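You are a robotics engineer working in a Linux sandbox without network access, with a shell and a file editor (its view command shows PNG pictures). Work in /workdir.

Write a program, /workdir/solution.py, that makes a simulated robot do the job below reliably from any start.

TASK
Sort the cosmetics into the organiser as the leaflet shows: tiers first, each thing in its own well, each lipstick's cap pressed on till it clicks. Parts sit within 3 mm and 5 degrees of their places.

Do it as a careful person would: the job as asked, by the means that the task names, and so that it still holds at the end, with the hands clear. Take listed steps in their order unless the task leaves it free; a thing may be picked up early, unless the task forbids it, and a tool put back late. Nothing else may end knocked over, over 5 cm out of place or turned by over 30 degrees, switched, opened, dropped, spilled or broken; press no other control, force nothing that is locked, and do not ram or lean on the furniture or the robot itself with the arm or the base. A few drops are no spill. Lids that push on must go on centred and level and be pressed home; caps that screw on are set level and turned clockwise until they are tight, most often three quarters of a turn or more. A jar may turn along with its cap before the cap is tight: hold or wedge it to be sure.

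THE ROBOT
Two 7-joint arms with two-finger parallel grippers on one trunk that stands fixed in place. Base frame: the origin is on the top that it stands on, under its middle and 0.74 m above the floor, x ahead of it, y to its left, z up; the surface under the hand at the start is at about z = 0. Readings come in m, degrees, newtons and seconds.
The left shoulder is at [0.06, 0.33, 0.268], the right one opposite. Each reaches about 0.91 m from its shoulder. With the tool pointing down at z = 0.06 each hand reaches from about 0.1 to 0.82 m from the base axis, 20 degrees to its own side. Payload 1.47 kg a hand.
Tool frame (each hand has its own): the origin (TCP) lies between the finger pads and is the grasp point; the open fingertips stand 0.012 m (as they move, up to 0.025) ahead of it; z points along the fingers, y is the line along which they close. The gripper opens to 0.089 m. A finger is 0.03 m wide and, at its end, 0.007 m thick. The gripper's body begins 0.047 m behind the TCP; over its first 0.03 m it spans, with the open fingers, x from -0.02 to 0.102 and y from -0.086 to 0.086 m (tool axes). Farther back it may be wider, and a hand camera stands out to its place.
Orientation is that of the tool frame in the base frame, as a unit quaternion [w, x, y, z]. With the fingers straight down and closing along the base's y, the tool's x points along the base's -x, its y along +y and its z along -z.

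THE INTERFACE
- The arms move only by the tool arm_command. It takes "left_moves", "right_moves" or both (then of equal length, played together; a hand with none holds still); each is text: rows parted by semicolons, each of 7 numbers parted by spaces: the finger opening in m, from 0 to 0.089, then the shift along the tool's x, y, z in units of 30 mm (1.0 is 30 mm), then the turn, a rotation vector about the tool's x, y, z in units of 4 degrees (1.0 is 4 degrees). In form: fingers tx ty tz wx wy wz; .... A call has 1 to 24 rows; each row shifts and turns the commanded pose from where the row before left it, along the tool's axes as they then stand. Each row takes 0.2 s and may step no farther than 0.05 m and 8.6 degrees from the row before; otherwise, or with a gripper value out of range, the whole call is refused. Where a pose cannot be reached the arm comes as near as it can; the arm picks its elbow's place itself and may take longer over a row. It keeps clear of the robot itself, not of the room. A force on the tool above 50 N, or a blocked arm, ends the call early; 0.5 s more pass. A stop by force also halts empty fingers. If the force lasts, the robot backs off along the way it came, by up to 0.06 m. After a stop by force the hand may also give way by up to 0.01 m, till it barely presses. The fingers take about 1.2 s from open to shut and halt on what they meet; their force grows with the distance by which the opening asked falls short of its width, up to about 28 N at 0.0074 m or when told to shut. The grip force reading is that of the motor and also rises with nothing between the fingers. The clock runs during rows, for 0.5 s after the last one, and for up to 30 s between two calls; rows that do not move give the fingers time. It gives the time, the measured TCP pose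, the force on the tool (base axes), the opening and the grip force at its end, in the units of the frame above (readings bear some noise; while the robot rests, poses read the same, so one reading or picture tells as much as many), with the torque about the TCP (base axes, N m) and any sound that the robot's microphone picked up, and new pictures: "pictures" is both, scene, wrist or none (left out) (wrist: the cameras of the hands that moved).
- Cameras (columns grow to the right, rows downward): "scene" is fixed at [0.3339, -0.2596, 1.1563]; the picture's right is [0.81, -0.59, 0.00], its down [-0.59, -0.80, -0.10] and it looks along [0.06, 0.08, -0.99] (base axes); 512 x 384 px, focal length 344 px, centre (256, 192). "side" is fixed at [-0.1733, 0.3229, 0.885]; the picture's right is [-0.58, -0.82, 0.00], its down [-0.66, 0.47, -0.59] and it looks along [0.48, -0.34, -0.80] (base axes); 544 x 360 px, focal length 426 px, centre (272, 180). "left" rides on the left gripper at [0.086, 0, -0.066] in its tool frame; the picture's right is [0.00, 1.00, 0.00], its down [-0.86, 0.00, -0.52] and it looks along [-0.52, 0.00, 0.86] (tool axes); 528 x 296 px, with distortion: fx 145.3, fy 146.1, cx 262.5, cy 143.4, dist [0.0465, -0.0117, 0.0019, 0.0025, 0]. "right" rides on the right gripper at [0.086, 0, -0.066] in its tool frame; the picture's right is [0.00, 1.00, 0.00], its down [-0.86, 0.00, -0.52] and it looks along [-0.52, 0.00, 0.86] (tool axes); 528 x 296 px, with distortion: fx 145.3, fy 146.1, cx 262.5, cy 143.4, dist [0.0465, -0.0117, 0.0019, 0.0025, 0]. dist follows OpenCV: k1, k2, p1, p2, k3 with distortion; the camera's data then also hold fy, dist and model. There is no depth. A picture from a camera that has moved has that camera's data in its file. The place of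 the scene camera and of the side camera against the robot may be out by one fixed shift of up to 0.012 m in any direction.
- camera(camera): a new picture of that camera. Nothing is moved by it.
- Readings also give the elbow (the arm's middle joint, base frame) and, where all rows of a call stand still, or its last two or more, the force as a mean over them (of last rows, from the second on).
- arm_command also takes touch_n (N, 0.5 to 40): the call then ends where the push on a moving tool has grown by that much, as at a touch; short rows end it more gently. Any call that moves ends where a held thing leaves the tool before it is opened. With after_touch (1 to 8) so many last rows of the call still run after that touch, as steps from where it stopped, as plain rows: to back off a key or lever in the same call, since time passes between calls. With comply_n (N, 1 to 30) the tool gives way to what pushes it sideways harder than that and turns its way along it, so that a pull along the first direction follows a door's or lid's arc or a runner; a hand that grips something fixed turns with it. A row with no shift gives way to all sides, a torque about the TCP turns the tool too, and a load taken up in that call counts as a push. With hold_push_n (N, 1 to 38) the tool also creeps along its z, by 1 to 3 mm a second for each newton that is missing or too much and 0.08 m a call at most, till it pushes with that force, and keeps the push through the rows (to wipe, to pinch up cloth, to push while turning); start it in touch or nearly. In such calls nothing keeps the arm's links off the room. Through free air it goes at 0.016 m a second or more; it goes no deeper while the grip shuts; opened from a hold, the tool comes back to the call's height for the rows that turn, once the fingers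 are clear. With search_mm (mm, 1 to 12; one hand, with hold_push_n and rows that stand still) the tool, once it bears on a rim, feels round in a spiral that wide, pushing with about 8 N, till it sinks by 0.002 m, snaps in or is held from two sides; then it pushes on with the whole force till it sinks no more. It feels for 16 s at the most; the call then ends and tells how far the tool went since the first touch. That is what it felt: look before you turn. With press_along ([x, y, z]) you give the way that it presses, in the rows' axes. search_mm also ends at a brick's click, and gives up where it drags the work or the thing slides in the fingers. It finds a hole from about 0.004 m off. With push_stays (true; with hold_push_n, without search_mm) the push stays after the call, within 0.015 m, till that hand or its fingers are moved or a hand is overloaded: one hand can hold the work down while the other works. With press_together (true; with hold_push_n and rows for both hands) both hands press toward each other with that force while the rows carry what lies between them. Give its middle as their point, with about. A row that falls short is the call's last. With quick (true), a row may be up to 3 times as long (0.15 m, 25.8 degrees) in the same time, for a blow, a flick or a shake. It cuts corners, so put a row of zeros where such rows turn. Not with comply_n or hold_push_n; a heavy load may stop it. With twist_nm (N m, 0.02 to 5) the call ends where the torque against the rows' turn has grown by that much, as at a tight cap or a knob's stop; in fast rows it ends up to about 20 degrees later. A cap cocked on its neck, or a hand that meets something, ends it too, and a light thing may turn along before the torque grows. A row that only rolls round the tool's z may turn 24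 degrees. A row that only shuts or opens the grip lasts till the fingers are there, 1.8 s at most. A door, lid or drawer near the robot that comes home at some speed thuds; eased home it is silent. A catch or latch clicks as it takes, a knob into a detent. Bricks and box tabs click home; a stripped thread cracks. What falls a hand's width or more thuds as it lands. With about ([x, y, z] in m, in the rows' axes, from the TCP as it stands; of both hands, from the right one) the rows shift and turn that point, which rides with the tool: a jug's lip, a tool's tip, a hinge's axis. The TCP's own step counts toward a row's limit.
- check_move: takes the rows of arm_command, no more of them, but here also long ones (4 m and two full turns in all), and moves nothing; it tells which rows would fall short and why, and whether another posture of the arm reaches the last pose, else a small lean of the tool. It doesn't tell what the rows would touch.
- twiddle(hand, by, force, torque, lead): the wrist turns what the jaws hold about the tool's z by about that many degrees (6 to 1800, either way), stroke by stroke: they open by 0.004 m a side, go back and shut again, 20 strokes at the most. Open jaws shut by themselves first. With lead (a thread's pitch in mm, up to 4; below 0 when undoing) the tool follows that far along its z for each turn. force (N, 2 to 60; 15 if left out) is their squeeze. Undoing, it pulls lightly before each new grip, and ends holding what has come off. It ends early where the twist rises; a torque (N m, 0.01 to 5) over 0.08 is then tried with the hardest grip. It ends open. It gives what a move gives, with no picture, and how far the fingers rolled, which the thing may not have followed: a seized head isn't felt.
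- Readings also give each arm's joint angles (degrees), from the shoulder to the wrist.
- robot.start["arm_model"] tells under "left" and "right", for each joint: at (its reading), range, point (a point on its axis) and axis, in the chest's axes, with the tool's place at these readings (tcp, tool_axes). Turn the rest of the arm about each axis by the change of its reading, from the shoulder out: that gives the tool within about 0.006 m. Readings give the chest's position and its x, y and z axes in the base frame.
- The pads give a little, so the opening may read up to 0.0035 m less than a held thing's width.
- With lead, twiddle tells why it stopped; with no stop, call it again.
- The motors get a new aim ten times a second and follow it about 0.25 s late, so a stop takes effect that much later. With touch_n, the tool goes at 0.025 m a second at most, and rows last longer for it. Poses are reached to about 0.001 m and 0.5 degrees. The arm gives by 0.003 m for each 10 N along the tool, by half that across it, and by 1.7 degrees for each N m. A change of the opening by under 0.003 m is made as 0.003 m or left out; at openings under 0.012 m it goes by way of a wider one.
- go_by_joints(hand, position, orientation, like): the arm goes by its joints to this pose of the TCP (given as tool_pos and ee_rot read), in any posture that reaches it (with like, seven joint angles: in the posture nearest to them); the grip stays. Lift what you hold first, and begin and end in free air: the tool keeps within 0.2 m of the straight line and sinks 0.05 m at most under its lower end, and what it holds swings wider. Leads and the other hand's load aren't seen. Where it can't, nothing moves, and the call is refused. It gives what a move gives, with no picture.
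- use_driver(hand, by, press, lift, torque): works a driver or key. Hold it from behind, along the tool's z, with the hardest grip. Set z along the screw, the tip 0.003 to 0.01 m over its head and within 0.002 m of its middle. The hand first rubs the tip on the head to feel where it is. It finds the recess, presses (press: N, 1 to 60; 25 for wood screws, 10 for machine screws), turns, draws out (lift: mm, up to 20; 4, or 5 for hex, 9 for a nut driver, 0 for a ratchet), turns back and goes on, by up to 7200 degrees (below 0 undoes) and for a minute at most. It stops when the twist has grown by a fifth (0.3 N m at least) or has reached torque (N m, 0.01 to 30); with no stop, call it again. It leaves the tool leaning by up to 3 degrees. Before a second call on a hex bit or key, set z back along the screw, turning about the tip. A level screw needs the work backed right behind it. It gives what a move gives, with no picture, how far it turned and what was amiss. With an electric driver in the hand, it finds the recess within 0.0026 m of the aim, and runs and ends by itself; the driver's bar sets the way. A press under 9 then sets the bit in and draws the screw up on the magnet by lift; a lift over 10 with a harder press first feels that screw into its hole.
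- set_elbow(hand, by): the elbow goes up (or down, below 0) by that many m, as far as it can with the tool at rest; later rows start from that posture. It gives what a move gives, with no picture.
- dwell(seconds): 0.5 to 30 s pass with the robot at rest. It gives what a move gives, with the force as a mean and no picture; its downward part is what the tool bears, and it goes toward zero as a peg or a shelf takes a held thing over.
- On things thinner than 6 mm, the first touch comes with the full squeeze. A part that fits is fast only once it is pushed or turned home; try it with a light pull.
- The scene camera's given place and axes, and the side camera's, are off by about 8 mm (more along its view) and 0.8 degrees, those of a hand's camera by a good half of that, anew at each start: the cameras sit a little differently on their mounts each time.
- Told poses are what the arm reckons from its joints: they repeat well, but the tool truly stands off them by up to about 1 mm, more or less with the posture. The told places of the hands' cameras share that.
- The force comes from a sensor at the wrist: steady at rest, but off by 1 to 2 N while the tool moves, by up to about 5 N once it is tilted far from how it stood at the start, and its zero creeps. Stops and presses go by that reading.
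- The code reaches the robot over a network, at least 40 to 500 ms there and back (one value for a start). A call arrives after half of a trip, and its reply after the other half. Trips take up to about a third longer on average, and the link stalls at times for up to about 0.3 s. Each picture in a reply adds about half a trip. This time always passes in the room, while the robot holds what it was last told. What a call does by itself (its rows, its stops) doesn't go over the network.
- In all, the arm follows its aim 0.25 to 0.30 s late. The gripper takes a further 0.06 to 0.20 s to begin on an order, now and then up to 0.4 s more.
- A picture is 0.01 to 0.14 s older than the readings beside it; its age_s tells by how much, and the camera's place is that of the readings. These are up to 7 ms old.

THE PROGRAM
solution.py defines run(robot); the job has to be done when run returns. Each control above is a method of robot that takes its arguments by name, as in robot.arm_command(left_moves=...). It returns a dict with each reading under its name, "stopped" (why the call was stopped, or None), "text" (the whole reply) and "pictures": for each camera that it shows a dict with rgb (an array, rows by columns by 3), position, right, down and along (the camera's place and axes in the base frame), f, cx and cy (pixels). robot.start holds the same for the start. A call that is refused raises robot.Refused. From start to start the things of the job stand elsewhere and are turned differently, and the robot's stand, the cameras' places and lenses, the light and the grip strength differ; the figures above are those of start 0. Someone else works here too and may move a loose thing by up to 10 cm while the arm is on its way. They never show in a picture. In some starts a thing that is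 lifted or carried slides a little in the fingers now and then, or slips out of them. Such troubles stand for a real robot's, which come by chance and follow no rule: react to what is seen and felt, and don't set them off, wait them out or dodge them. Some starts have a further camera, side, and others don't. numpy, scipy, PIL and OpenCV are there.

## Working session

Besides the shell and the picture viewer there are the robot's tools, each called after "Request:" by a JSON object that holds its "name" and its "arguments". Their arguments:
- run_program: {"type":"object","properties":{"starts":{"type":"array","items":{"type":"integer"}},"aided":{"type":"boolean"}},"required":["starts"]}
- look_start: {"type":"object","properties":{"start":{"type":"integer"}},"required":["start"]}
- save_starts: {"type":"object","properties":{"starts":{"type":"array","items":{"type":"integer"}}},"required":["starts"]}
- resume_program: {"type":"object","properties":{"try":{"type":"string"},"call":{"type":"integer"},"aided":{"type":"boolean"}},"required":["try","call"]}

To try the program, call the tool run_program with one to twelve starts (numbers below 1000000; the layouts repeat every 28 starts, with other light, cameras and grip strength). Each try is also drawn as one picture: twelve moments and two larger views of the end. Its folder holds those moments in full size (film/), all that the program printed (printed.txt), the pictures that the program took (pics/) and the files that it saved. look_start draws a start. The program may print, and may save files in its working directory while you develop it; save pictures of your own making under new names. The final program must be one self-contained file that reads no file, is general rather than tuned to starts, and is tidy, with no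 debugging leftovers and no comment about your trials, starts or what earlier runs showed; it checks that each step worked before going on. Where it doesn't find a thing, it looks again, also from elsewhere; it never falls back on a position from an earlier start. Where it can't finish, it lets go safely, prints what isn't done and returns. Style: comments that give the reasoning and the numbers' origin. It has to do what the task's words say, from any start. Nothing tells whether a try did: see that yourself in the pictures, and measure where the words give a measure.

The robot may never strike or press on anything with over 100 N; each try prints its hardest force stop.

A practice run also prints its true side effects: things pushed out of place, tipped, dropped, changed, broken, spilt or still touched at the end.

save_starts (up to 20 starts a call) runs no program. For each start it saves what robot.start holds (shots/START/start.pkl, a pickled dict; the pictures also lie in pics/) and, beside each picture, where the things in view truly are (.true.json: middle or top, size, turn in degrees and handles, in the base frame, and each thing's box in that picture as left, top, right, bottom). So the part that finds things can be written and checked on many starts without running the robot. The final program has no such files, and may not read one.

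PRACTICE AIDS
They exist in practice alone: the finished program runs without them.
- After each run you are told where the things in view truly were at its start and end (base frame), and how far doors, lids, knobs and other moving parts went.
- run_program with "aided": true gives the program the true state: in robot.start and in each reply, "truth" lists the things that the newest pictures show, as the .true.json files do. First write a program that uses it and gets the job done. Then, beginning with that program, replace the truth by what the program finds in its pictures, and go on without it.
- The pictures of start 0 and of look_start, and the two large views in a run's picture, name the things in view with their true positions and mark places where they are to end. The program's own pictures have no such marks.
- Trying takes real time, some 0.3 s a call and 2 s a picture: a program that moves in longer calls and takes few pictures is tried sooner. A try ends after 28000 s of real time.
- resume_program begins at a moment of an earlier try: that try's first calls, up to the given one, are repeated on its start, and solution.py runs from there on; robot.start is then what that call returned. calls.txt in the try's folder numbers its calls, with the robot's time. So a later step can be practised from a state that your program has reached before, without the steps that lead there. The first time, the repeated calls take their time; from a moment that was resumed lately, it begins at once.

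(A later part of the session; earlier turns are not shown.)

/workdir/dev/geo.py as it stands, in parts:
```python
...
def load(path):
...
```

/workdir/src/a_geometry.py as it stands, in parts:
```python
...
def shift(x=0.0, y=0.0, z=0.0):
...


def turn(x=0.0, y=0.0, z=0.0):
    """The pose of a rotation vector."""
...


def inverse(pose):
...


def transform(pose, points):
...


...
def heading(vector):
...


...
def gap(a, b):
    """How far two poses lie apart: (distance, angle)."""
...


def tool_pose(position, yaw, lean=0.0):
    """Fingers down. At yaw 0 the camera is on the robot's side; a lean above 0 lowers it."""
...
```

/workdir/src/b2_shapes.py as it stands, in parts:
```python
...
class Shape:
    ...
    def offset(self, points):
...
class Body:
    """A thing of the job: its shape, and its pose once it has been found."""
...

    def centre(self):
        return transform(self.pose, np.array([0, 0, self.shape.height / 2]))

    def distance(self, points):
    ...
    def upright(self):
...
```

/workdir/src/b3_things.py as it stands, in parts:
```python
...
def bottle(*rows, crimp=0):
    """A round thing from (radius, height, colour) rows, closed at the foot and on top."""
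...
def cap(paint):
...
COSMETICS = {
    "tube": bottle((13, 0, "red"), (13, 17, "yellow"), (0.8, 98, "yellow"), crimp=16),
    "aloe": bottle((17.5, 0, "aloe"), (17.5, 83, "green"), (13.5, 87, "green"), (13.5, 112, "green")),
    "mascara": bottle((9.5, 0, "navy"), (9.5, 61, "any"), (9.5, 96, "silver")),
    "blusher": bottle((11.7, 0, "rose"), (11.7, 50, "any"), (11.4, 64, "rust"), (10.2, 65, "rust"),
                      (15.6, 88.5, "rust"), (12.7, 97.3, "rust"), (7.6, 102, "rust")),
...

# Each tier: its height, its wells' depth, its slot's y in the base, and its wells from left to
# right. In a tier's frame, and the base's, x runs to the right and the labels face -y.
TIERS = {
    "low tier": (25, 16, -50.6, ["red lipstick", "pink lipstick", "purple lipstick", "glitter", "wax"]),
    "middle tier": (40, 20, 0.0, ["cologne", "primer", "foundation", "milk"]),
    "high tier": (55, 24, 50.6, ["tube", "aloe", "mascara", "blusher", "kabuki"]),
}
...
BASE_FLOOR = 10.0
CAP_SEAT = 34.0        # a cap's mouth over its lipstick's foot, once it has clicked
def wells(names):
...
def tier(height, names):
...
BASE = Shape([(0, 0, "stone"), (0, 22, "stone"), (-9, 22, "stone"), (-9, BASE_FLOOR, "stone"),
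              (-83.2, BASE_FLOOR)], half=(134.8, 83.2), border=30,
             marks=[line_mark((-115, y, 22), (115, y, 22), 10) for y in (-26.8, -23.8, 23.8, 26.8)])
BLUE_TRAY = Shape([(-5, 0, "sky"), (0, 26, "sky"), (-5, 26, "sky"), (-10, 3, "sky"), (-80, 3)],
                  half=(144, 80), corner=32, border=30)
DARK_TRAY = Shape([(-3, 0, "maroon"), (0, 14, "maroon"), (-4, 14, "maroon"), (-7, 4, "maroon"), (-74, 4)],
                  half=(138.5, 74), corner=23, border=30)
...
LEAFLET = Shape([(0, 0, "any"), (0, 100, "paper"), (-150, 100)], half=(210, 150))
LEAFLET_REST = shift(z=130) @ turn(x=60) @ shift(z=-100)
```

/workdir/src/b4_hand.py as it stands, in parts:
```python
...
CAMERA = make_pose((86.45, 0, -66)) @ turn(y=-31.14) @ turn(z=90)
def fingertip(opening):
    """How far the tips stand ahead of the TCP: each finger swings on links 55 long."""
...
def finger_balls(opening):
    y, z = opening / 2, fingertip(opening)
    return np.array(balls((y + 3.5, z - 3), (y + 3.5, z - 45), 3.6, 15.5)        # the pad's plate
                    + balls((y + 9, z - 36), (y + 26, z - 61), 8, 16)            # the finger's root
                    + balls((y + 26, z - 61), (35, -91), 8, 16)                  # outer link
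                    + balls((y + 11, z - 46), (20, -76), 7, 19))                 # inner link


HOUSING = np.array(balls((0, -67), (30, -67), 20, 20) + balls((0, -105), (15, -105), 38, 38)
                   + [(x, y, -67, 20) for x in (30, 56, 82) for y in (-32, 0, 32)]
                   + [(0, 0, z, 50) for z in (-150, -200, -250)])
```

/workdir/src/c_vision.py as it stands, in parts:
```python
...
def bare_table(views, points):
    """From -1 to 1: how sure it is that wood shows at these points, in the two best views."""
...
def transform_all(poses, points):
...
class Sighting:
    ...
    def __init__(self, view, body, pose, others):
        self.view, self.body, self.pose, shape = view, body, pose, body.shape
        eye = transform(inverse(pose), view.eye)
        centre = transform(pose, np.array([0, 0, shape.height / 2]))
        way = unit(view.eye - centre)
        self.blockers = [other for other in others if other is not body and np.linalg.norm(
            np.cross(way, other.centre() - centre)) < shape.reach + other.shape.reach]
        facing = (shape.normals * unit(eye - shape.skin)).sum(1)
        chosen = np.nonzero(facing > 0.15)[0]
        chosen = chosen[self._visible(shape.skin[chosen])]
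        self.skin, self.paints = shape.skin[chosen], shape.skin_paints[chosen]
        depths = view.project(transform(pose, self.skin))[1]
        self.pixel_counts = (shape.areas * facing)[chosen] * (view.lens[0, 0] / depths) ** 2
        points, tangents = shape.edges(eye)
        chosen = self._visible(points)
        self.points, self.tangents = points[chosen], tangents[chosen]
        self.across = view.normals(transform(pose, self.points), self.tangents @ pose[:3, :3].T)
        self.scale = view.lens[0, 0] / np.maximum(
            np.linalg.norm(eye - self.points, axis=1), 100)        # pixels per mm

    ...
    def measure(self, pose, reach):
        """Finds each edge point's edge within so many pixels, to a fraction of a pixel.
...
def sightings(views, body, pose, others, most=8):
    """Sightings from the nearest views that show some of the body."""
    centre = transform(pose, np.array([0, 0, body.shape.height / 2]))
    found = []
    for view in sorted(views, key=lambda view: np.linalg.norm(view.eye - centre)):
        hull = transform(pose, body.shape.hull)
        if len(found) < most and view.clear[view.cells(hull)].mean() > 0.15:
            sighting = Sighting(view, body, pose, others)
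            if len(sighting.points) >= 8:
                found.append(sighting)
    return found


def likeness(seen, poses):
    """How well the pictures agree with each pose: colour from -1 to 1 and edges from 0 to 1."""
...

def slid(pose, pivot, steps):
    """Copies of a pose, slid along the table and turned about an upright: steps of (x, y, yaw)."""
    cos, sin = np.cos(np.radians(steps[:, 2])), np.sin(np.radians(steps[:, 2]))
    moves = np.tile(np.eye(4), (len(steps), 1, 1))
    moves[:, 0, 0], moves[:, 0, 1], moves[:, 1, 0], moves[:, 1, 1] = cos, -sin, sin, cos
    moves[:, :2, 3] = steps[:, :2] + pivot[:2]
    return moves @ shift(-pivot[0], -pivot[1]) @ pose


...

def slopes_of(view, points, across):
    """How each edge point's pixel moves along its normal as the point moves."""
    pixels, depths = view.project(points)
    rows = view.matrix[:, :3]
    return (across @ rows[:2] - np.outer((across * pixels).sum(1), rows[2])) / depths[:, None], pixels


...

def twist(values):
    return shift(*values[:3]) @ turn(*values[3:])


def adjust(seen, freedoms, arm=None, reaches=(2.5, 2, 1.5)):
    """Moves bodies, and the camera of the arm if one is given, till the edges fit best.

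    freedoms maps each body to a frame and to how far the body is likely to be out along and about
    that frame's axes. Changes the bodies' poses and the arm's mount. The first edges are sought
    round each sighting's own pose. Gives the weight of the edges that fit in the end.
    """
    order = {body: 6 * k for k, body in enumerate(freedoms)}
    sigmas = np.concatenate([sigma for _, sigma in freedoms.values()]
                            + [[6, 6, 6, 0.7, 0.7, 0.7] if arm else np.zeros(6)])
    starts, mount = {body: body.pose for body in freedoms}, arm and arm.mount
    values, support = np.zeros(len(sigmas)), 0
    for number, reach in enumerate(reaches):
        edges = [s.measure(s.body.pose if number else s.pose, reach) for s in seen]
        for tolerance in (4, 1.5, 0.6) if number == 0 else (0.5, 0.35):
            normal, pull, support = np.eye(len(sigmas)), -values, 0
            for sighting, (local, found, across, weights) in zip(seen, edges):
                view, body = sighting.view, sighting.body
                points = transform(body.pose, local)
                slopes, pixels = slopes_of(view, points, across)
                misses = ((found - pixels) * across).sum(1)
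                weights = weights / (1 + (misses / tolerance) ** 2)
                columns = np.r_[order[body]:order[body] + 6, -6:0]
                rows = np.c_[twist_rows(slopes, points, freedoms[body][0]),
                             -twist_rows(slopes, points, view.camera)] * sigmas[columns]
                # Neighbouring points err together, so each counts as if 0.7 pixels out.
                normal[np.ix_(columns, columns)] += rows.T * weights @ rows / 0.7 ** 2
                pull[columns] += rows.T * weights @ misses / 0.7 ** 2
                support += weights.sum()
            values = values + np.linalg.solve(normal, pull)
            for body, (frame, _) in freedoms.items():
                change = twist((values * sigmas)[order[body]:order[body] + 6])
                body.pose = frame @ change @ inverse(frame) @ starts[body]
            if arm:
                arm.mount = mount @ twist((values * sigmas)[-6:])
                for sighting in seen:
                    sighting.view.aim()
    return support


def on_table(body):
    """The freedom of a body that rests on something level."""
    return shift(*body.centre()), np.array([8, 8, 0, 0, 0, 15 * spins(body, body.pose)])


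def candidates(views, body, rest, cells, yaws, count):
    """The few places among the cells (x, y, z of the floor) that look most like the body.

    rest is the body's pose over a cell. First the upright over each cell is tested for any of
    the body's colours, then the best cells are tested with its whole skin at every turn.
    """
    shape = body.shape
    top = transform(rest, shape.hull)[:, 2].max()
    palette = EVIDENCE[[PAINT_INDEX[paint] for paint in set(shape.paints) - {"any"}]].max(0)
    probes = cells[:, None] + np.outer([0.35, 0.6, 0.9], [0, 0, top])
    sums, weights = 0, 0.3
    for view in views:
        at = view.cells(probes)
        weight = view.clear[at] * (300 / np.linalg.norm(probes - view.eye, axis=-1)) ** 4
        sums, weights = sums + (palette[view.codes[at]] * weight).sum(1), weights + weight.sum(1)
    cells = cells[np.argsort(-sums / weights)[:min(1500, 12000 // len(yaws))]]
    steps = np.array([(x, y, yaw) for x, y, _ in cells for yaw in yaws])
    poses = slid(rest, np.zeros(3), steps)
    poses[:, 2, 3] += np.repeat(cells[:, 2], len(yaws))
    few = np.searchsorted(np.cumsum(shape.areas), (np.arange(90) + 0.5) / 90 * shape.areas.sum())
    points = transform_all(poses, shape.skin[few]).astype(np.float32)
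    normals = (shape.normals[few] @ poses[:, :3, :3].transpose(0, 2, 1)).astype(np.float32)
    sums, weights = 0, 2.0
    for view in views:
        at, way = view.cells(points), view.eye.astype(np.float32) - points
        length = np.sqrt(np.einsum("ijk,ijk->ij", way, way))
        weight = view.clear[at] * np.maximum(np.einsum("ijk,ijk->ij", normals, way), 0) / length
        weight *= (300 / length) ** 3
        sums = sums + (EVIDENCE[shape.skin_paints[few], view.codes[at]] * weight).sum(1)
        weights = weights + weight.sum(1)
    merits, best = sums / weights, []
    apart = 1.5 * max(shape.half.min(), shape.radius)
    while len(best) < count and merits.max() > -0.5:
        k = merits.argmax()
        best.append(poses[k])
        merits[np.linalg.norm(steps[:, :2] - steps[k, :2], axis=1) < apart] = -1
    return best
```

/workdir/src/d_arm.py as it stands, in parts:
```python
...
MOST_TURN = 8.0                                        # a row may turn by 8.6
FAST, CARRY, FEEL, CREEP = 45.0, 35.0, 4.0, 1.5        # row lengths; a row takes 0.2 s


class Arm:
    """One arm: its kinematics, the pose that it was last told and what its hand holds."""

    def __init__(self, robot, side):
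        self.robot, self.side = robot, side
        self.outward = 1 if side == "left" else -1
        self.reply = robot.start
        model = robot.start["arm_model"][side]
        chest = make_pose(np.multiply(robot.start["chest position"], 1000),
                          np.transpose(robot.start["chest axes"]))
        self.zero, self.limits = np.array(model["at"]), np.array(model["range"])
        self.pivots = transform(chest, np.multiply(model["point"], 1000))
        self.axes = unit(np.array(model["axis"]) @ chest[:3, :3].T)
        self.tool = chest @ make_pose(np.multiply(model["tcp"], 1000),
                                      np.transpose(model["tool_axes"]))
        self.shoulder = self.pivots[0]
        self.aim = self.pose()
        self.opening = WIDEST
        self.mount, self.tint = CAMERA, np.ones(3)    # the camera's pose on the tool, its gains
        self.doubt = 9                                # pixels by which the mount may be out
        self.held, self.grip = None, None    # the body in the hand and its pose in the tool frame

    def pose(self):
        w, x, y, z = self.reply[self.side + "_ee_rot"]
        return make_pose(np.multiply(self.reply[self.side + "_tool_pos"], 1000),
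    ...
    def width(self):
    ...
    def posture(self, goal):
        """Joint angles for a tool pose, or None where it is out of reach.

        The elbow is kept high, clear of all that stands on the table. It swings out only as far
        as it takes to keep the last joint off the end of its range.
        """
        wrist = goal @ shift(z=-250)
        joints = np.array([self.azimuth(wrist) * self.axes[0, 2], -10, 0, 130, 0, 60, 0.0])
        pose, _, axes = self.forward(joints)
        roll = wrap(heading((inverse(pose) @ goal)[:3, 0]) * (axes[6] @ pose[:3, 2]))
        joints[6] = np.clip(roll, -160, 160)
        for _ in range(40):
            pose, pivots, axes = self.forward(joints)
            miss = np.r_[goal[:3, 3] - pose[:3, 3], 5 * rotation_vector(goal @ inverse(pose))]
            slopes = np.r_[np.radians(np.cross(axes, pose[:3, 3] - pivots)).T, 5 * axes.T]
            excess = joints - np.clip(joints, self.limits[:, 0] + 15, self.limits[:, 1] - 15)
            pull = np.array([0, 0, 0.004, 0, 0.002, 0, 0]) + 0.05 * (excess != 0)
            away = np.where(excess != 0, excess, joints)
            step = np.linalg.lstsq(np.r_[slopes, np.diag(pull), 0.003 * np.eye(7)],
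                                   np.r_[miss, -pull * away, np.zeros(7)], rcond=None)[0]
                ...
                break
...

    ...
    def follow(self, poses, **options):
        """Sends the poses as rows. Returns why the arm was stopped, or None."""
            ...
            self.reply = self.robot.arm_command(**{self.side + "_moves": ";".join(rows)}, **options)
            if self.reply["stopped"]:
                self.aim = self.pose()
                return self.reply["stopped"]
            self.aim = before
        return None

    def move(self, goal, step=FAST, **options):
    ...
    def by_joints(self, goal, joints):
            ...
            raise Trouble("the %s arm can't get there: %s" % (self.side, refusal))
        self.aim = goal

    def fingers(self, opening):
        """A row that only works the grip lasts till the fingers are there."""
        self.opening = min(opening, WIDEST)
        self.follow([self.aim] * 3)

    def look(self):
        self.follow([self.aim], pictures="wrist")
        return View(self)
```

```bash
cd /workdir && grep -E "^(--|grip)" runs/008_start0/printed.txt | awk '{if($1=="--")printf "\n%s ",$2; else printf "%s ",$(NF-5)" "$(NF-4)}' | cut -c1-100; echo; sed -n 68,100p runs/008_start0/solution.py; grep -n "def " dev/head2.py; cat runs/010_start0/printed.txt | cut -c1-220 | tail -25
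```

```text
0.0176 27.9 0.0231 28.2 
tube 0.0176 27.8 
mascara 0.0189 27.7 
milk 0.0344 27.9 
foundation 0.0231 27.8 
kabuki 0.0309 27.9 
primer 1, the 
cologne 1, the 
red 1, the 
purple 1, the 
wax 1, the 
glitter 2, the 
pink 

def run(robot):
    L=A(robot,'left');R=A(robot,'right')
    T={'pink':(.193,.238,.003,.021,.02),'red':(.255,.254,.003,.021,.02),'purple':(.225,.114,.003,.021,.02),'glitter':(.209,.176,.003,.031,.018),'wax':(.241,.052,.003,.037,.02),'cologne':(.287,.13,.003,.025,.05),'primer':(.271,.192,.003,.028,.06),'kabuki':(.303,.068,.003,.03,.02),
       'foundation':(.5,.239,.004,.032,.065),'milk':(.507,.111,.004,.036,.055),'tube':(.568,.179,.004,.026,.05),'aloe':(.571,.115,.004,.035,.09),'mascara':(.504,.175,.004,.019,.07),'blusher':(.51,.047,.004,.031,.055)}
    for n,(u,v) in (('tube',(.51,.047)),('foundation',(.40,.05))):
        x,y,z0,d,ht=T[n];z=z0+ht+tip(d);z1=.004 if n=='tube' else 0
        L.joints([x,y,.26],Rz(93)@DOWN);L.move([x,y,.15],g=d+.014);L.move([x,y,z]);L.move(L.p,g=0,still=4,t='grip');L.move([x,y,.24]);L.move([u,v,.24]);L.move([u,v,z+.004]);L.move([u,v,z-.008],touch_n=3,step=.001);L.move(L.p,g=d+.014,still=3);L.move([u,v,.26])
        T[n]=(u,v,z1+1e-6,d,ht)
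    L.joints([.35,.45,.3],Rz(90)@DOWN)
    for n in ('tube','mascara','milk','foundation','kabuki','primer','cologne','red','purple','wax','glitter','pink'):
        x,y,z0,d,ht=T[n];TAG[0]=n;print('--',n)
        ya=(15 if z0<.0035 else 3)-90*(n in('aloe','blusher','tube','milk','mascara','foundation','kabuki','primer','cologne','red','pink','purple','wax','glitter'))
        z=z0+ht+tip(d)
        R.move([.4,-.3,.26],Rz(-120)@DOWN);R.move([x,y,.2],Rz(ya)@DOWN);print('Q',R.last['right_joint angles']);R.joints([x,y,.2],Rz(ya)@DOWN)
        R.move([x,y,.15],g=d+.014,still=2)
        R.move([x,y,z],pic=1)
        R.move([x,y,z],g=0,still=4,t='grip',pic=1)
        R.move([x,y,.22],still=3,pic=1,t='lift')
        P=np.array([.40,-.37,0])
        R.move(P+[0,0,.26],Rz(-90)@DOWN,step=.048);print('Q',R.last['right_joint angles'])
        R.move(P+[0,0,z-z0+.005])
        R.move(P+[0,0,z-z0-.004],touch_n=3,step=.001,t='down')
        zz=R.p[2]
        R.move(R.p,g=0.089,still=4)
        R.move(P+[0,0,.17]);
        R.joints(P+[0,0,.17],Rz(180)@DOWN)
        for tl,dx,dz in((0,0,.13),(30,-.0,.135),(50,.0,.14)):
            R.move(P+[dx,0,dz-(0.03 if ht<.03 else 0)],Rz(180)@Ry(-tl)@DOWN,pic=1)
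        R.move(P+[0,0,.17],Rz(180)@DOWN)
        R.move(P+[0,0,.17],Rz(-90)@DOWN)
        R.move(P+[0,0,zz],g=d+.02)
        R.move(R.p,g=0,still=4)
        R.move(P+[0,0,.26])
5:    def __init__(s,m,chest,axes):
9:    def fk(s,q):
14:    def ik(s,p,R,q0=None):
15:        def f(q):
25:def quat(q): return Rot.from_quat([q[1],q[2],q[3],q[0]]).as_matrix()
27:def Rz(a): return Rot.from_euler('z',a,degrees=True).as_matrix()
28:def Ry(a): return Rot.from_euler('y',a,degrees=True).as_matrix()
29:def Rx(a): return Rot.from_euler('x',a,degrees=True).as_matrix()
33:    def __init__(s,robot,h):
36:    def pose(s): return np.array(s.last[s.h+'_tool_pos']),quat(s.last[s.h+'_ee_rot'])
37:    def rep(s,t=''):
44:    def move(s,p,R=None,pic=None,g=None,step=0.04,still=1,t='',**kw):
63:    def joints(s,p,R):
67:def tip(g): return -0.0299+np.sqrt(.055**2-(g/2-.009)**2)
over 0 2 400.6 [277.2 -60.4 126.1] e [-0.8 -0.5 -0.2] [-0.   -0.11  0.  ] cam [-1.03 -0.2  -0.18] [ 0.02 -0.03  0.1 ] F [0.1, -0.1, 0.0] 0.0204 27.5 [0.04, 0.02, -0.01]  []
   depth 402.6 [277.2 -60.4  96.1] e [ 0.  -0.2 22.7] [0. 0. 0.] cam F [0.1, -0.2, 0.0] 0.0204 27.7 [0.03, 0.03, 0.0] stopped in row 7 (right hand): the force on the tool changed []
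     MOUTH [ 0.  -0.2 52.7]
 403.6 [277.2 -60.6 126.1] e [-0.4 -0.3  0.6] [-0.   -0.11  0.  ] cam F [0.0, -0.2, -0.1] 0.0204 28.0 [0.05, 0.02, 0.0]  []
 404.6 [277.2 -62.4 126.1] e [-0.1  0.   0.3] [-0.   -0.11  0.  ] cam F [0.1, -0.2, -0.1] 0.0204 27.9 [0.05, 0.02, -0.01]  []
   depth 408.9 [277.2 -62.4  96.1] e [0.  0.1 5.5] [0. 0. 0.] cam [-0.14  0.52  5.41] [-0.   -0.02  0.06] F [-0.1, -0.2, 0.6] 0.0204 27.6 [0.02, 0.02, -0.01] stopped in row 19 (right hand): the force on the tool change [
push 6 410.6 [277.2 -62.3 101.6] e [ 0.3  0.2 -0.3] [ 0.23 -0.23  0.  ] cam [ 0.    0.51 -0.1 ] [ 0.16 -0.15  0.06] F [-0.4, -0.2, 6.2] 0.0204 27.6 [0.0, -0.01, 0.0]  []
     MOUTH [ 0.3  0.3 35.2] [('stopped', None), ('clock', 410.6), ("right joints allow a turn about the tool's z of", [350.0, -50.0])]
push 10 412.2 [277.2 -62.3 101.6] e [ 1.   0.7 -0.6] [ 0.11 -0.11  0.  ] cam [ 0.77  1.28 -0.27] [ 0.11 -0.11  0.08] F [-1.7, -1.6, 10.7] 0.0208 27.7 [-0.05, 0.07, -0.01]  []
     MOUTH [ 1.   0.8 34.9] [('stopped', None), ('clock', 412.2), ("right joints allow a turn about the tool's z of", [350.0, -50.0])]
push 15 413.8 [277.2 -62.3 101.6] e [ 0.8  0.8 -1.5] [-0.11  0.   -0.  ] cam [ 0.77  1.33 -1.52] [-0.08  0.06  0.06] F [-3.6, -3.4, 16.2] 0.0208 27.7 [-0.25, 0.14, -0.01]  ['heard: snap']
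     MOUTH [ 0.8  0.9 34. ] [('stopped', None), ('clock', 413.8), ("right joints allow a turn about the tool's z of", [350.0, -50.0]), ('heard', 'snap')]
push 20 415.5 [277.2 -62.3 101.6] e [ 1.   1.  -1.6] [-0.   -0.11  0.  ] cam [ 0.98  1.44 -1.57] [ 0.01 -0.04  0.07] F [-3.6, -3.9, 20.0] 0.0204 28.2 [-0.24, 0.17, -0.02]  []
     MOUTH [ 1.   1.1 33.9] [('stopped', None), ('clock', 415.5), ("right joints allow a turn about the tool's z of", [350.0, -50.0])]
push 25 417.1 [277.2 -62.3 101.6] e [ 1.9  1.6 -2.1] [ 0.11 -0.34 -0.11] cam [ 1.37  2.1  -1.95] [ 0.04 -0.38  0.02] F [-2.3, -5.3, 23.6] 0.0208 27.9 [-0.27, 0.07, -0.01]  []
     MOUTH [ 1.9  1.7 33.4] [('stopped', None), ('clock', 417.1), ("right joints allow a turn about the tool's z of", [350.0, -50.0])]
push 30 418.7 [277.2 -62.3 101.6] e [ 2.7  2.1 -3.8] [ 0.11 -0.46  0.  ] cam [ 2.38  2.7  -3.8 ] [ 0.09 -0.48  0.04] F [-3.3, -7.1, 29.7] 0.0208 27.7 [-0.31, 0.08, 0.0]  []
     MOUTH [ 2.7  2.2 31.7] [('stopped', None), ('clock', 418.7), ("right joints allow a turn about the tool's z of", [310.0, -50.0])]
push 35 420.4 [277.2 -62.3 101.6] e [  3.4   1.8 -11.6] [ 0.11 -0.46 -0.11] cam [  3.27   2.52 -11.53] [ 0.04 -0.46  0.03] F [-3.0, -7.1, 29.2] 0.0208 27.7 [-0.33, 0.07, 0.01]  []
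     MOUTH [ 3.4  1.9 23.9] [('stopped', None), ('clock', 420.4), ("right joints allow a turn about the tool's z of", [310.0, -50.0])]
pull 421.4 [280.6 -60.5  94. ] e [-0.5 -0.5 -3.9] [ 0.34 -0.12  0.  ] cam [-0.72 -0.05 -4.09] [ 0.33 -0.1   0.12] F [-0.7, -4.1, 18.8] 0.0208 27.8 [-0.12, -0.07, 0.0]  []
 422.4 [280.6 -60.5  91. ] e [-0.4 -0.2 -1. ] [ 0.23 -0.    0.12] cam F [-2.5, -6.2, 26.4] 0.0208 27.4 [-0.28, 0.04, 0.01]  []
 425.1 [280.6 -60.5  91. ] e [-0.5 -0.2 -0.4] [ 0.23 -0.    0.12] cam [-0.7   0.24 -0.38] [ 0.18 -0.03  0.16] F [0.0, -0.3, -0.1] 0.03 0.1 [0.07, 0.02, -0.01]  []
 426.6 [280.6 -60.5 191. ] e [ -3.4  -2.1 -13.7] [0.23 0.69 0.12] cam [ -3.69  -1.61 -13.62] [0.15 0.65 0.15] F [-0.1, -0.4, -0.2] 0.03 0.1 [0.06, 0.0, 0.0]  []
 428.2 [250.6 -60.5 161. ] e [ -3.6  -1.9 -13.5] [-0.05  0.51  0.22] cam [ -3.67  -1.31 -13.54] [-0.13  0.54  0.29] F [0.0, -0.3, -0.1] 0.03 0.1 [0.06, 0.0, 0.02]  []
```

```bash
cd /workdir && grep -A6 -E "^-- (primer|red)" runs/008_start0/printed.txt | cut -c1-260; sed -n 44,62p dev/head2.py;  python3 - <<'E'
import pickle
L=pickle.load(open('runs/008_start0/log.pkl','rb'))
for h,t,r in L:
    if t in('primer','red','wax','glitter','cologne') and r['stopped']: print(t,r['stopped'],r['right_gripper_width'])
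print([k for k in L[0][2] if 'right' in k or 'left' not in k])
E
```

```text
-- primer
 492.7 [ 400. -300.  260.] e [ 0.  -0.8  1.2] [0.2  0.11 0.  ] cam F [-0.2, -0.2, 0.1] 0.042 0.0 [0.03, -0.03, -0.01]  ['stops so far: 1, the hardest at 77 N']
 496.2 [271. 192. 200.] e [-1.3 -0.5  3.3] [ 0.14  0.18 -0.05] cam F [-0.2, -0.3, 0.3] 0.042 0.1 [0.06, -0.03, 0.0]  ['stops so far: 1, the hardest at 77 N']
Q [41.6, 21.2, 30.9, 96.9, -11.5, 65.1, -29.3]
J 497.7 [271. 192. 200.] e [ 0.  -0.4  0.5] [-0.09  0.07 -0.05] cam F [-0.3, -0.6, 0.1] 0.042 0.2 [0.09, -0.04, 0.0]  ['stops so far: 1, the hardest at 77 N']
 499.1 [271. 192. 150.] e [ 0.  -0.2  0. ] [-0.25  0.05 -0.05] cam F [-0.2, -0.5, 0.4] 0.042 0.2 [0.07, -0.04, -0.01]  ['stops so far: 1, the hardest at 77 N']
 500.2 [271.   192.    87.87] e [-0.1   0.4  -0.57] [-0.25  0.05 -0.05] cam [ 0.07  0.6  -0.36] [-0.22  0.04  0.02] F [0.2, -0.5, 0.4] 0.042 0.1 [0.07, 0.03, -0.01]  ['stops so far: 1, the hardest at 77 N']
--
-- red
 603.1 [ 400. -300.  260.] e [0.3 1.4 0.2] [-0.17  0.3   0.  ] cam F [-0.1, 0.0, 0.4] 0.0367 0.0 [-0.01, 0.0, 0.0]  ['stops so far: 1, the hardest at 77 N']
 606.9 [255. 254. 200.] e [-0.7  0.4  0.5] [-0.27  0.21 -0.14] cam F [0.0, -0.3, 0.5] 0.0367 0.0 [0.04, 0.01, 0.0]  ['stops so far: 1, the hardest at 77 N']
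Q [48.4, 34.1, 32.5, 79.6, -18.4, 71.9, -22.8]
J 608.4 [255. 254. 200.] e [-0.1 -0.3  0.7] [ 0.18 -0.14  0.11] cam F [0.3, -0.2, -0.1] 0.0367 0.1 [0.02, 0.05, -0.02]  ['stops so far: 1, the hardest at 77 N']
 609.8 [255. 254. 150.] e [-0.1  0.  -0.5] [-0.09  0.07  0.11] cam F [0.1, -0.1, 0.3] 0.0336 0.1 [0.02, 0.02, -0.01]  ['stops so far: 1, the hardest at 77 N']
 611.2 [255.   254.    48.08] e [-0.3  -0.6  -0.38] [-0.09  0.07  0.11] cam [-0.6  -0.33 -0.45] [-0.12  0.12  0.18] F [-0.4, -0.1, 0.4] 0.0336 0.0 [0.02, -0.04, -0.01]  ['stops so far: 1, the hardest at 77 N']
    def move(s,p,R=None,pic=None,g=None,step=0.04,still=1,t='',**kw):
        p0,R0=s.p,s.R;p=np.array(p,float);R=R0 if R is None else R
        if g is not None: s.g=g
        rv=Rot.from_matrix(R0.T@R).as_rotvec()
        n=int(max(1,np.ceil(np.linalg.norm(p-p0)/step),np.ceil(np.degrees(np.linalg.norm(rv))/8)))
        rows=[];Rc=R0
        for i in range(n):
            d=Rc.T@((p-p0)/n)/0.03; w=np.degrees(rv/n)/4
            rows.append('%.4f '%s.g+' '.join('%.5f'%v for v in [*d,*w]))
            Rc=Rc@Rot.from_rotvec(rv/n).as_matrix()
        rows+=['%.4f 0 0 0 0 0 0'%s.g]*still
        while rows:
            a={s.h+'_moves':';'.join(rows[:24])}; rows=rows[24:]
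            if pic and not rows: a['pictures']='wrist'
            s.last=s.r.arm_command(**a,**kw)
            if s.last['stopped']: break
        s.p,s.R=p,R;s.rep(t)
        if s.last['stopped']: s.p,s.R=s.pose()
        return s.last
['stopped', 'clock', 'right_tool_pos', 'right_ee_rot', 'right_ft_force', 'right_ft_torque', 'right_gripper_width', 'right_grasp_force', 'right_joint angles', 'right_elbow', "right joints allow a turn about the tool's z of", 'chest position', 'chest axes', 'pictures']
```

```bash
cd /workdir && python3 - <<'E'
p='src/c_vision.py';s=open(p).read()
a=s.index('def slid(');b=s.index('def slopes_of')
s=s[:a]+'''def twists(values):
    """Poses from rows of a shift and a rotation vector."""
    poses = np.tile(np.eye(4), (len(values), 1, 1))
    poses[:, :3, 3] = values[:, :3]
    poses[:, :3, :3] = Rotation.from_rotvec(np.radians(values[:, 3:])).as_matrix()
    return poses


def twist(values):
    return twists(values[None])[0]


def spread_out(cells, yaws):
    """A pose at every cell for every yaw."""
    return twists(np.c_[np.repeat(cells, len(yaws), axis=0), np.zeros((len(cells) * len(yaws), 2)),
                        np.tile(yaws, len(cells))])


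def spins(body, pose):
    """Whether turning the body about an upright changes its look."""
    return not body.shape.round or body.shape.crimp > 0 or abs(pose[2, 2]) < 0.9


def on_table(body, pose, span):
    """The freedom of a body that rests on something level: a frame, and how far the body may be
    out along and about that frame's axes."""
    yaw = min(np.degrees(span / (body.shape.crimp or body.shape.reach)), 40) * spins(body, pose)
    return shift(*body.centre(pose)), np.array([span, span, 0, 0, 0, yaw])


def settle(seen, pose, freedom):
    """The likest pose within a freedom, by grids that grow finer."""
    frame, spans = freedom
    grid = np.stack(np.meshgrid(*[np.arange(-3, 4) if span else [0] for span in spans]), -1)
    best, steps = np.zeros(6), spans / 3
    while True:
        values = best + grid.reshape(-1, 6) * steps
        poses = frame @ twists(values) @ (inverse(frame) @ pose)
        colour, edge = likeness(seen, poses)
        # Coarse steps may straddle an edge. Of two poses that look alike the nearer one wins.
        k = (colour + edge * min(1.5, 3 / steps[:3].max())
             - 0.02 * ((values / (spans + 1e-9)) ** 2).sum(1)).argmax()
        if steps[:3].max() < 1:
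            return poses[k]
        best, steps = values[k], steps / 2.2


'''+s[b:]
s=s.replace('''def twist(values):
    return shift(*values[:3]) @ turn(*values[3:])


''','')
a=s.index('def on_table(body):');b=s.index('def candidates')
s=s[:a]+s[b:]
s=s.replace('''    steps = np.array([(x, y, yaw) for x, y, _ in cells for yaw in yaws])
    poses = slid(rest, np.zeros(3), steps)
    poses[:, 2, 3] += np.repeat(cells[:, 2], len(yaws))
''','''    places = spread_out(cells, yaws)
    poses = places @ rest
''')
s=s.replace("merits[np.linalg.norm(steps[:, :2] - steps[k, :2], axis=1) < apart] = -1","merits[np.linalg.norm(places[:, :3, 3] - places[k, :3, 3], axis=1) < apart] = -1")
s=s.replace("while len(best) < count and merits.max() > -0.5:","while len(best) < count and merits.max() > -0.5:")
s=s.replace("centre = transform(pose, np.array([0, 0, shape.height / 2]))","centre = body.centre(pose)").replace("centre = transform(pose, np.array([0, 0, body.shape.height / 2]))","centre = body.centre(pose)")
s=s.replace('''    freedoms maps each body to a frame and to how far the body is likely to be out along and about
    that frame's axes. Changes the bodies' poses and the arm's mount. The first edges are sought
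    round each sighting's own pose. Gives the weight of the edges that fit in the end.
''','''    freedoms maps each body to its freedom. Changes the bodies' poses and the arm's mount.
''')
s=s.replace("edges = [s.measure(s.body.pose if number else s.pose, reach) for s in seen]","edges = [sighting.measure(sighting.body.pose, reach) for sighting in seen]")
s=s.replace("values, support = np.zeros(len(sigmas)), 0","values = np.zeros(len(sigmas))").replace("normal, pull, support = np.eye(len(sigmas)), -values, 0","normal, pull = np.eye(len(sigmas)), -values").replace("                support += weights.sum()\n","").replace("    return support\n","")
s=s.replace("[[6, 6, 6, 0.7, 0.7, 0.7] if arm","[[2, 2, 2, 0.7, 0.7, 0.7] if arm")
open(p,'w').write(s)
p='src/b2_shapes.py';s=open(p).read()
s=s.replace('''    def centre(self):
        return transform(self.pose, np.array([0, 0, self.shape.height / 2]))
''','''    def centre(self, pose=None):
        return transform(self.pose if pose is None else pose, np.array([0, 0, self.shape.height / 2]))

    def top(self):
        return transform(self.pose, self.shape.hull)[:, 2].max()
''')
open(p,'w').write(s)
p='src/b3_things.py';s=open(p).read()
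s=s.replace('''# Each tier:''','''# How far over its foot the fingertips take each thing, best first: high enough to stay out of
# the well, and where the pads meet a straight part. Brushes are taken by their handles.
TIP_HEIGHTS = {
    "tube": (50, 58), "aloe": (91, 60), "mascara": (68, 45), "blusher": (35, 60), "kabuki": (22, 50),
    "cologne": (53, 28), "primer": (63, 36), "foundation": (62, 32), "milk": (42, 66),
    "lipstick": (20,), "glitter": (20,), "wax": (22,), "cap": (20,),
}

# Each tier:''')
s=s.replace('''LEAFLET_REST =''','''LEAFLET_REST =''')
s=s.rstrip('\n')+'''
# The robot's own camera mast and the feet of its arms.
MAST, ARM_FOOT = bottle((45, 0, "any"), (45, 600, "any")), bottle((65, 0, "any"), (65, 330, "any"))


'''
open(p,'w').write(s)
p='src/b4_hand.py';s=open(p).read()
s=s.replace('''balls((y + 3.5, z - 3), (y + 3.5, z - 45), 3.6, 15.5)        # the pad's plate''','''balls((y + 3.5, z - 3.5), (y + 3.5, z - 38), 3.6, 15.5)      # the pad's plate
                    + balls((y + 5, z - 15), (y + 8, z - 35), 4, 15.5)           # its back''')
open(p,'w').write(s)
p='src/d_arm.py';s=open(p).read()
s=s.replace('''            excess = joints - np.clip(joints, self.limits[:, 0] + 15, self.limits[:, 1] - 15)
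''','''            excess = joints - np.clip(joints, self.limits[:, 0] + SPARE, self.limits[:, 1] - SPARE)
''')
s=s.replace('''FAST, CARRY''','''SPARE = np.array([15, 8, 15, 6, 15, 8, 15])            # kept free at the ends of each joint's range
FAST, CARRY''')
s=s.replace('''        self.held, self.grip = None, None    # the body in the hand and its pose in the tool frame
''','''        self.held, self.grip = None, None    # the body in the hand and its pose in the tool frame
        self.held_width = None
        self.clicks = 0                      # how many snaps the microphone has heard
''')
s=s.replace('''            if self.reply["stopped"]:
                self.aim = self.pose()
                return self.reply["stopped"]
            self.aim = before
        return None
''','''            self.clicks += any(word in str(self.reply.get("heard")) for word in ("snap", "click"))
            stopped = self.reply["stopped"]
            self.aim = self.pose() if stopped or "hold_push_n" in options else before
            self.check_hold()
            if stopped:
                return stopped
        return None

    def check_hold(self):
        if self.held is None:
            return
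        body = self.held
        body.pose = self.pose() @ self.grip
        if self.width() < 0.4 * self.held_width:
            self.held = None
            raise Lost("the %s has slipped out of the fingers" % body.name, body)
''')
s=s.replace('''        self.aim = goal

    def fingers''','''        self.aim = goal
        self.check_hold()

    def lift(self, height, step=FAST, **options):
        return self.move(shift(z=height) @ self.aim, step, **options)

    def steer(self, goal, step=FAST, **options):
        """Moves by what the measured pose lacks, which takes out the arm's own slack."""
        return self.move(goal @ inverse(self.pose()) @ self.aim, step, **options)

    def align(self, goal):
        for _ in range(3):
            distance, angle = gap(self.pose(), goal)
            if distance < 0.3 and angle < 0.17 or self.steer(goal, FEEL, touch_n=TOUCH):
                break

    def press(self, force, **options):
        return self.follow([self.aim] * 6, hold_push_n=force, **options)

    def fingers''')
s=s.replace('''

class Arm:''','''TOUCH = 5.0                                            # the force reads 2 N off while moving


class Arm:''',1)
s=s.replace("# row lengths; a row takes 0.2 s\n\nTOUCH","# row lengths; a row takes 0.2 s\nTOUCH")
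open(p,'w').write(s)
p='src/a_geometry.py';s=open(p).read()
s=s.rstrip('\n')+'''


class Lost(Trouble):
    """A body isn't where it was thought to be."""

    def __init__(self, message, body):
        super().__init__(message)
        self.body = body


'''
open(p,'w').write(s)
E
cat > src/e_scene.py <<'E'
# ---------------------------------------------------------------------------------------------
# Finding things
# ---------------------------------------------------------------------------------------------

def grid_points(xs, ys, step):
    return np.stack(np.meshgrid(np.arange(*xs, step), np.arange(*ys, step), [0.0]), -1).reshape(-1, 3)


def lying(shape):
    """The pose of a round thing on its side, with its middle over the origin."""
    foot = shape.rows[shape.rows[:, 1] < 1, 0].max()
    tilt = np.degrees(np.arctan(((shape.rows[:, 0] - foot) / np.maximum(shape.rows[:, 1], 1)).max()))
    return shift(-shape.height / 2, 0, foot) @ turn(y=90 - tilt) @ turn(z=90 * (shape.crimp > 0))


def reversed_pose(body, pose):
    """The same place, turned half round an upright."""
    centre = body.centre(pose)
    return shift(*centre) @ turn(z=180) @ shift(*-centre) @ pose


class Scene:
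    """Where all things are, as far as the pictures have shown."""

    REACHED = (90, 720), (-800, 620)     # the part of the table that a hand can get to

    def __init__(self, shoulders):
        self.leaflet, self.base = Body("leaflet", LEAFLET), Body("base", BASE)
        self.trays = [Body("blue tray", BLUE_TRAY), Body("dark tray", DARK_TRAY)]
        self.robot = [Body("robot", shape) for shape in (MAST, ARM_FOOT, ARM_FOOT)]
        for body, place in zip(self.robot, [(0, 0)] + shoulders):
            body.pose = shift(*place[:2])
        self.tiers, self.cosmetics, self.caps = [], [], []
        for name, (height, depth, y, names) in TIERS.items():
            self.tiers.append(Body(name, tier(height, names), self.base, shift(0, y, BASE_FLOOR)))
            row = [Body(name, COSMETICS[name], self.tiers[-1], shift(x, 0, height - depth))
                   for x, name in wells(names)]
            self.cosmetics = row + self.cosmetics
        for body in self.cosmetics:
            if body.name.endswith("lipstick"):
                paint = body.name.split()[0]
                self.caps.append(Body(paint + " cap", cap(paint), body, shift(z=CAP_SEAT)))
        self.parts = self.tiers + self.cosmetics + self.caps
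        self.clutter = np.zeros((0, 3))      # points on the table where something else may stand

    def known(self):
        return [body for body in [self.leaflet, self.base] + self.robot + self.trays + self.parts
                if body.pose is not None]

    def floor(self, points):
        """The height of what a loose thing would rest on at these points."""
        heights = np.zeros(len(points))
        for tray in self.trays:
            if tray.pose is not None:
                inside = tray.shape.offset(transform(inverse(tray.pose), points)) < 0
                heights[inside] = tray.shape.rows[-1, 1]
        return heights

    def judge(self, views, body, pose, span):
        """Settles a guess. Gives its merit, the sum of both likenesses, and its pose."""
        others = self.known()
        for span in (span, 3):
            pose = settle(sightings(views, body, pose, others, 5), pose, on_table(body, pose, span))
        return likeness(sightings(views, body, pose, others), pose[None]).sum(), pose

    def refine(self, views, bodies, arm=None):
        others = self.known()
        adjust([seen for body in bodies for seen in sightings(views, body, body.pose, others)],
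               {body: on_table(body, body.pose, 4) for body in bodies}, arm)

    def guesses(self, views, body, rest, cells, count, step):
        """The likest places among the cells, best first, each with its merit."""
        shape = body.shape
        cells = np.c_[cells[:, :2], self.floor(cells) if shape.round else cells[:, 2]]
        for other in self.known():
            if other is not body and other not in self.trays:
                cells = cells[other.distance(cells + [0, 0, 9]) > 4]
        whole_turn = shape.round and rest[2, 2] < 0.9
        yaws = np.arange(0, 360 if whole_turn else 180, 15) if spins(body, rest) else [0]
        found = [self.judge(views, body, pose, step)
                 for pose in (candidates(views, body, rest, cells, yaws, count) if len(cells) else [])]
        return sorted(found, key=lambda guess: -guess[0])

    def find_leaflet(self, views):
        """Its footprint has bare wood before it and on both sides. It faces the robot."""
        line = np.linspace(0, 1, 12)[:, None]
        sides = [((-200, -75, 0) + line * (400, 0, 0), np.array([0, -9, 0]))] + [
            ((210 * way, -65, 0) + line * (0, 120, 0), np.array([9 * way, 0, 0])) for way in (-1, 1)]
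        probes = np.vstack([points + way * out for way in (1, -1) for points, out in sides])
        bare = bare_table(views, grid_points((0, 1100), (-1100, 1100), 4.0)).reshape(550, 275)
        poses = spread_out(grid_points((450, 800), (-700, 500), 8.0), np.arange(-106, -73, 2))
        x, y, _ = np.round(transform_all(poses, probes) / 4).astype(int).T
        outside, inside = bare[y + 275, x].reshape(2, -1, len(poses)).mean(1)
        if (outside - inside).max() > 0.8:
            self.leaflet.pose = poses[(outside - inside).argmax()] @ LEAFLET_REST

    def find_fixed(self, views):
        if self.leaflet.pose is None:
            self.find_leaflet(views)
        for body in [self.base] + self.trays:
            if body.pose is None:
                found = self.guesses(views, body, np.eye(4), grid_points(*self.REACHED, 24.0), 3, 24)
                if found and found[0][0] > 1.05:
                    pose = found[0][1]       # its front, -y, is toward the robot
                    body.pose = pose if pose[0, 1] > 0 else pose @ turn(z=180)

    def share_out(self, offers, least):
        """Gives each body the best place offered to it, surest first, and no place to two."""
        for merit, body, pose in sorted(offers, key=lambda offer: -offer[0]):
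            if body.pose is None and merit > least:
                core = transform(pose, body.shape.skin * [0.6, 0.6, 1])
                if all(other.distance(core).min() > -1 for other in self.parts if other.pose is not None):
                    body.pose, body.merit = pose, merit

    def find_tiers(self, views, cells):
        """The tiers look alike; their heights and their wells' sizes tell which, and which way."""
        for _ in range(2):
            missing = [body for body in self.tiers if body.pose is None]
            offers = []
            for body in missing:
                for _, pose in self.guesses(views, body, np.eye(4), cells, len(missing) + 1, 14):
                    for way in (pose, reversed_pose(body, pose)):
                        merit, way = self.judge(views, body, way, 6)
                        offers.append((merit, body, way))
            self.share_out(offers, 1.0)

    def find_round(self, views, bodies, cells, least, rests):
        offers = []
        for body in bodies:
            for rest in rests if body.pose is None else ():
                rest = lying(body.shape) if rest == "lying" else np.eye(4)
                offers += [(merit, body, pose) for merit, pose
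                           in self.guesses(views, body, rest, cells, 3, 5)]
        self.share_out(offers, least)

    def face_labels(self):
        """In the trays the labels face the tray's front. Knowing that keeps them to the front."""
        for body in self.cosmetics:
            for tray in self.trays:
                if body.pose is not None and tray.pose is not None and body.upright() and (
                        tray.shape.offset(transform(inverse(tray.pose), body.centre())) < 0):
                    yaw = heading(tray.pose[:3, 0]) - heading(body.pose[:3, 0])
                    body.pose = body.pose @ turn(z=180 * round(yaw / 180) if body.shape.crimp else yaw)

    def note_clutter(self, views):
        points = grid_points((0, 820), (-900, 720), 12.0)
        points = points[bare_table(views, points) < 0]
        for body in self.known():
            points = points[body.distance(points) > 15]
        self.clutter = points

    def free_spots(self, body):
        """Places on the bare table, with the room round each."""
        spots = grid_points((200, 560), (-700, 560), 30.0)
        room = np.min([other.distance(spots + [0, 0, 10]) for other in self.known() if other is not body]
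                      + [np.linalg.norm(spots - point, axis=1) for point in self.clutter], axis=0)
        inside = self.floor(spots) > 0
        return spots[(room > 55) & ~inside], room[(room > 55) & ~inside]


E
cat > src/f_plan.py <<'E'
# ---------------------------------------------------------------------------------------------
# Choosing how to hold a thing
# ---------------------------------------------------------------------------------------------

PAD_LENGTH = 36.0
FINGER_PLAY = 5.0      # between an open finger and the thing
LEAN = 35.0            # a lying thing is taken 55 off the upright and stood up at 35 the other way


class Hold:
    """A way to hold a body, given by the pose of the fingertips in the body's frame."""

    def __init__(self, body, tips, cost=0.0):
        points = transform(inverse(tips), body.shape.skin)
        between = points[(abs(points[:, 0]) < 16) & (points[:, 2] < 2)]
        self.width = 2 * abs(between[between[:, 2] > -PAD_LENGTH, 1]).max()
        self.opening = 2 * (abs(between[:, 1]).max() + FINGER_PLAY)
        self.tool, self.cost = tips @ shift(z=-fingertip(self.width)), cost


def upright_holds(body):
    if not body.shape.round:      # a tier is taken by its top 11, which stands over its neighbour's
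        return [Hold(body, tool_pose((x, 0, body.shape.height - 11), yaw), abs(x) / 8)
                for x in (0, -20, 20) for yaw in (0, 180)]
    heights = TIP_HEIGHTS.get(body.name) or TIP_HEIGHTS[body.name.split()[-1]]
    return [Hold(body, tool_pose((0, 0, z), yaw), 1.5 * rank) for rank, z in enumerate(heights)
            for yaw in range(0, 360, 180 if body.shape.crimp else 15)]


def unrolled(pose):
    """The turn about a lying body's own axis that points its x down."""
    return turn(z=heading(-pose[2, :2]))


def across_holds(body):
    """From straight above, across the middle of a lying body; the tips stay 3 over the floor."""
    middle, roll = 0.45 * body.shape.height, unrolled(body.pose)
    depth = (lying(body.shape) @ shift(z=middle))[2, 3] - 3
    return [Hold(body, roll @ shift(min(depth, 12), 0, middle) @ turn(y=90) @ turn(z=yaw))
            for yaw in (0, 180)]


def leaning_hold(body, pose):
    """From the top end of a lying body; the tips' lower corners stay 3 over the floor."""
    z = min(0.45 * body.shape.height, 0.5 * (body.shape.rows[2, 1] + 10))
    rise = 15.5 - (lying(body.shape) @ shift(z=z))[2, 3]
    return Hold(body, unrolled(pose) @ tool_pose((-max(rise, 0), 0, z), 0, LEAN))


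def hand_balls(opening):
    return np.r_[finger_balls(opening), HOUSING]


class Planner:
    """Weighs tool poses by the room round the hand and by how well the arm reaches them."""

    def __init__(self, scene, arms):
        self.scene, self.arms = scene, arms
        self.working = arms[0]       # the other arm waits out of the way

    def room(self, poses, balls, ignored):
        """The least distance from the balls, at any of the poses, to anything on the table."""
        points = transform_all(np.array(poses), balls[:, :3]).reshape(-1, 3)
        radii, least = np.tile(balls[:, 3], len(poses)), 99.0
        for body in self.scene.known():
            if body not in ignored:
                near = np.linalg.norm(points - body.centre(), axis=1) < body.shape.reach + radii + 20
                least = np.min(body.distance(points[near]) - radii[near], initial=least)
        return least

    def raised(self, pose, balls, held=None):
        """The pose over this one at which the balls pass over all that stands on the table."""
        tops = [body.top() for body in self.scene.parts if body.pose is not None and body is not held]
        # Someone may have moved the tallest thing, 116 high, so that much is always kept.
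        lowest = (transform(pose, balls[:, :3])[:, 2] - balls[:, 3]).min()
        return shift(z=max(tops + [116]) + 18 - lowest) @ pose

    def load(self, body, hold_tool, width):
        """Balls for the hand and the body in it."""
        hull = transform(inverse(hold_tool), body.shape.hull)
        return np.r_[hand_balls(width), np.c_[hull, np.zeros(len(hull))]]

    def stance(self, arm, tool, body, hold, under=None):
        """The cost of working on the body at this tool pose, coming down from above."""
        if np.linalg.norm(tool[:2, 3] - arm.shoulder[:2]) > 780:
            return np.inf
        balls = hand_balls(hold.opening)
        balls[:len(balls) - len(HOUSING), 2] += 0.5 * (fingertip(hold.width) - fingertip(hold.opening))
        # The tips work 2 or 3 over the floor on purpose, so what is under them isn't counted.
        room = self.room([shift(z=z) @ tool for z in (4, 25, 50, 80, 120)], balls, (body, under))
        if room < 1.5 or transform(tool, HOUSING[:, :3])[:, 2].min() < 28:
            return np.inf
        postures = [arm.posture(pose) for pose in (
            tool, self.raised(tool, self.load(body, hold.tool, hold.width), body))]
        if any(joints is None for joints in postures):
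            return np.inf
        foot = (tool @ inverse(hold.tool))[:3, 3] + [0, 0, 20]
        sight = np.linspace(foot, transform(tool, CAMERA[:3, 3]), 16)
        hidden = self.room([np.eye(4)], np.c_[sight, np.full(16, 6)], (body, under)) < 0
        spare = np.min([np.minimum(q - arm.limits[:, 0], arm.limits[:, 1] - q) for q in postures], 0)
        return (max(0, 10 - room) ** 2 / 8 + 1.5 * hidden + abs(postures[0][[2, 4]]).sum() / 60
                + np.maximum(0, 25 - spare).sum() / 10)

    def choose(self, body, holds, goals, arms=None, under=None, in_hand=False):
        """The cheapest arm, hold and goal. Goals come as (pose, cost)."""
        costs, best, least = {}, None, np.inf

        def stance(arm, pose, hold, under):
            key = arm, round(hold.opening), (np.round(pose @ hold.tool, 1) + 0.0).tobytes()
            if key not in costs:
                costs[key] = self.stance(arm, pose @ hold.tool, body, hold, under)
            return costs[key]

        goals = sorted(goals, key=lambda goal: goal[1])
        for arm in arms or self.arms:
            for hold in holds:
                cost = hold.cost + (arm is not self.working)
                if cost < least and not in_hand:
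                    cost += stance(arm, body.pose, hold, None)
                for goal, extra in goals:
                    if cost + extra >= least:
                        break
                    total = cost + extra + stance(arm, goal, hold, under)
                    if total < least:
                        best, least = (arm, hold, goal), total
        return best, least

    def homeward(self, body):
        """Into its place, with the label to the front if the fingers have room for that."""
        turns = [0] if not body.shape.round else range(0, 360, 180 if body.shape.crimp else 15)
        goals = [(body.home() @ turn(z=yaw), 4.0 * (yaw > 0 and body not in self.scene.caps))
                 for yaw in turns]
        return self.choose(body, upright_holds(body), goals, under=body.holder)

    def spots(self, body, count):
        """The best free spots: roomy, near the body's home, and with their cost."""
        spots, room = self.scene.free_spots(body)
        home = body.holder.centre() if body.holder.done else self.scene.base.centre()
        costs = (np.maximum(0, 110 - room) / 10 + np.linalg.norm(spots - home, axis=1) / 150
                 + np.maximum(0, 300 - np.min([np.linalg.norm(spots[:, :2] - arm.shoulder[:2], axis=1)
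                                               for arm in self.arms], 0)) / 30)
        chosen = []
        while len(chosen) < count and len(spots):
            k = costs.argmin()
            chosen.append((spots[k], costs[k]))
            apart = np.linalg.norm(spots - spots[k], axis=1) > 100
            spots, costs = spots[apart], costs[apart]
        return chosen

    def aside(self, body, holds, rest, **options):
        goals = [(shift(*spot) @ turn(z=yaw) @ rest, cost) for spot, cost in self.spots(body, 5)
                 for yaw in range(0, 360, 30)]
        return self.choose(body, holds, goals, **options)

    def standing_up(self, body):
        """Stands a lying body up, or else lays it where the leaning hand can get at it."""
        plan, cost = self.aside(body, [leaning_hold(body, body.pose)], np.eye(4))
        if cost < 12:
            return plan
        rest, goals = lying(body.shape) @ inverse(unrolled(body.pose)), []
        if body.shape.crimp:
            rest = rest @ inverse(unrolled(lying(body.shape))) @ inverse(turn(z=0))
        for spot, cost in self.spots(body, 4):
            for yaw in range(0, 360, 30):
                goal = shift(*spot) @ turn(z=yaw) @ rest
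                hold = leaning_hold(body, goal)
                goals.append((goal, cost + min(self.stance(arm, goal @ hold.tool, body, hold)
                                               for arm in self.arms)))
        return self.choose(body, across_holds(body), goals)[0] or plan


E
```

```text
(no output)
```

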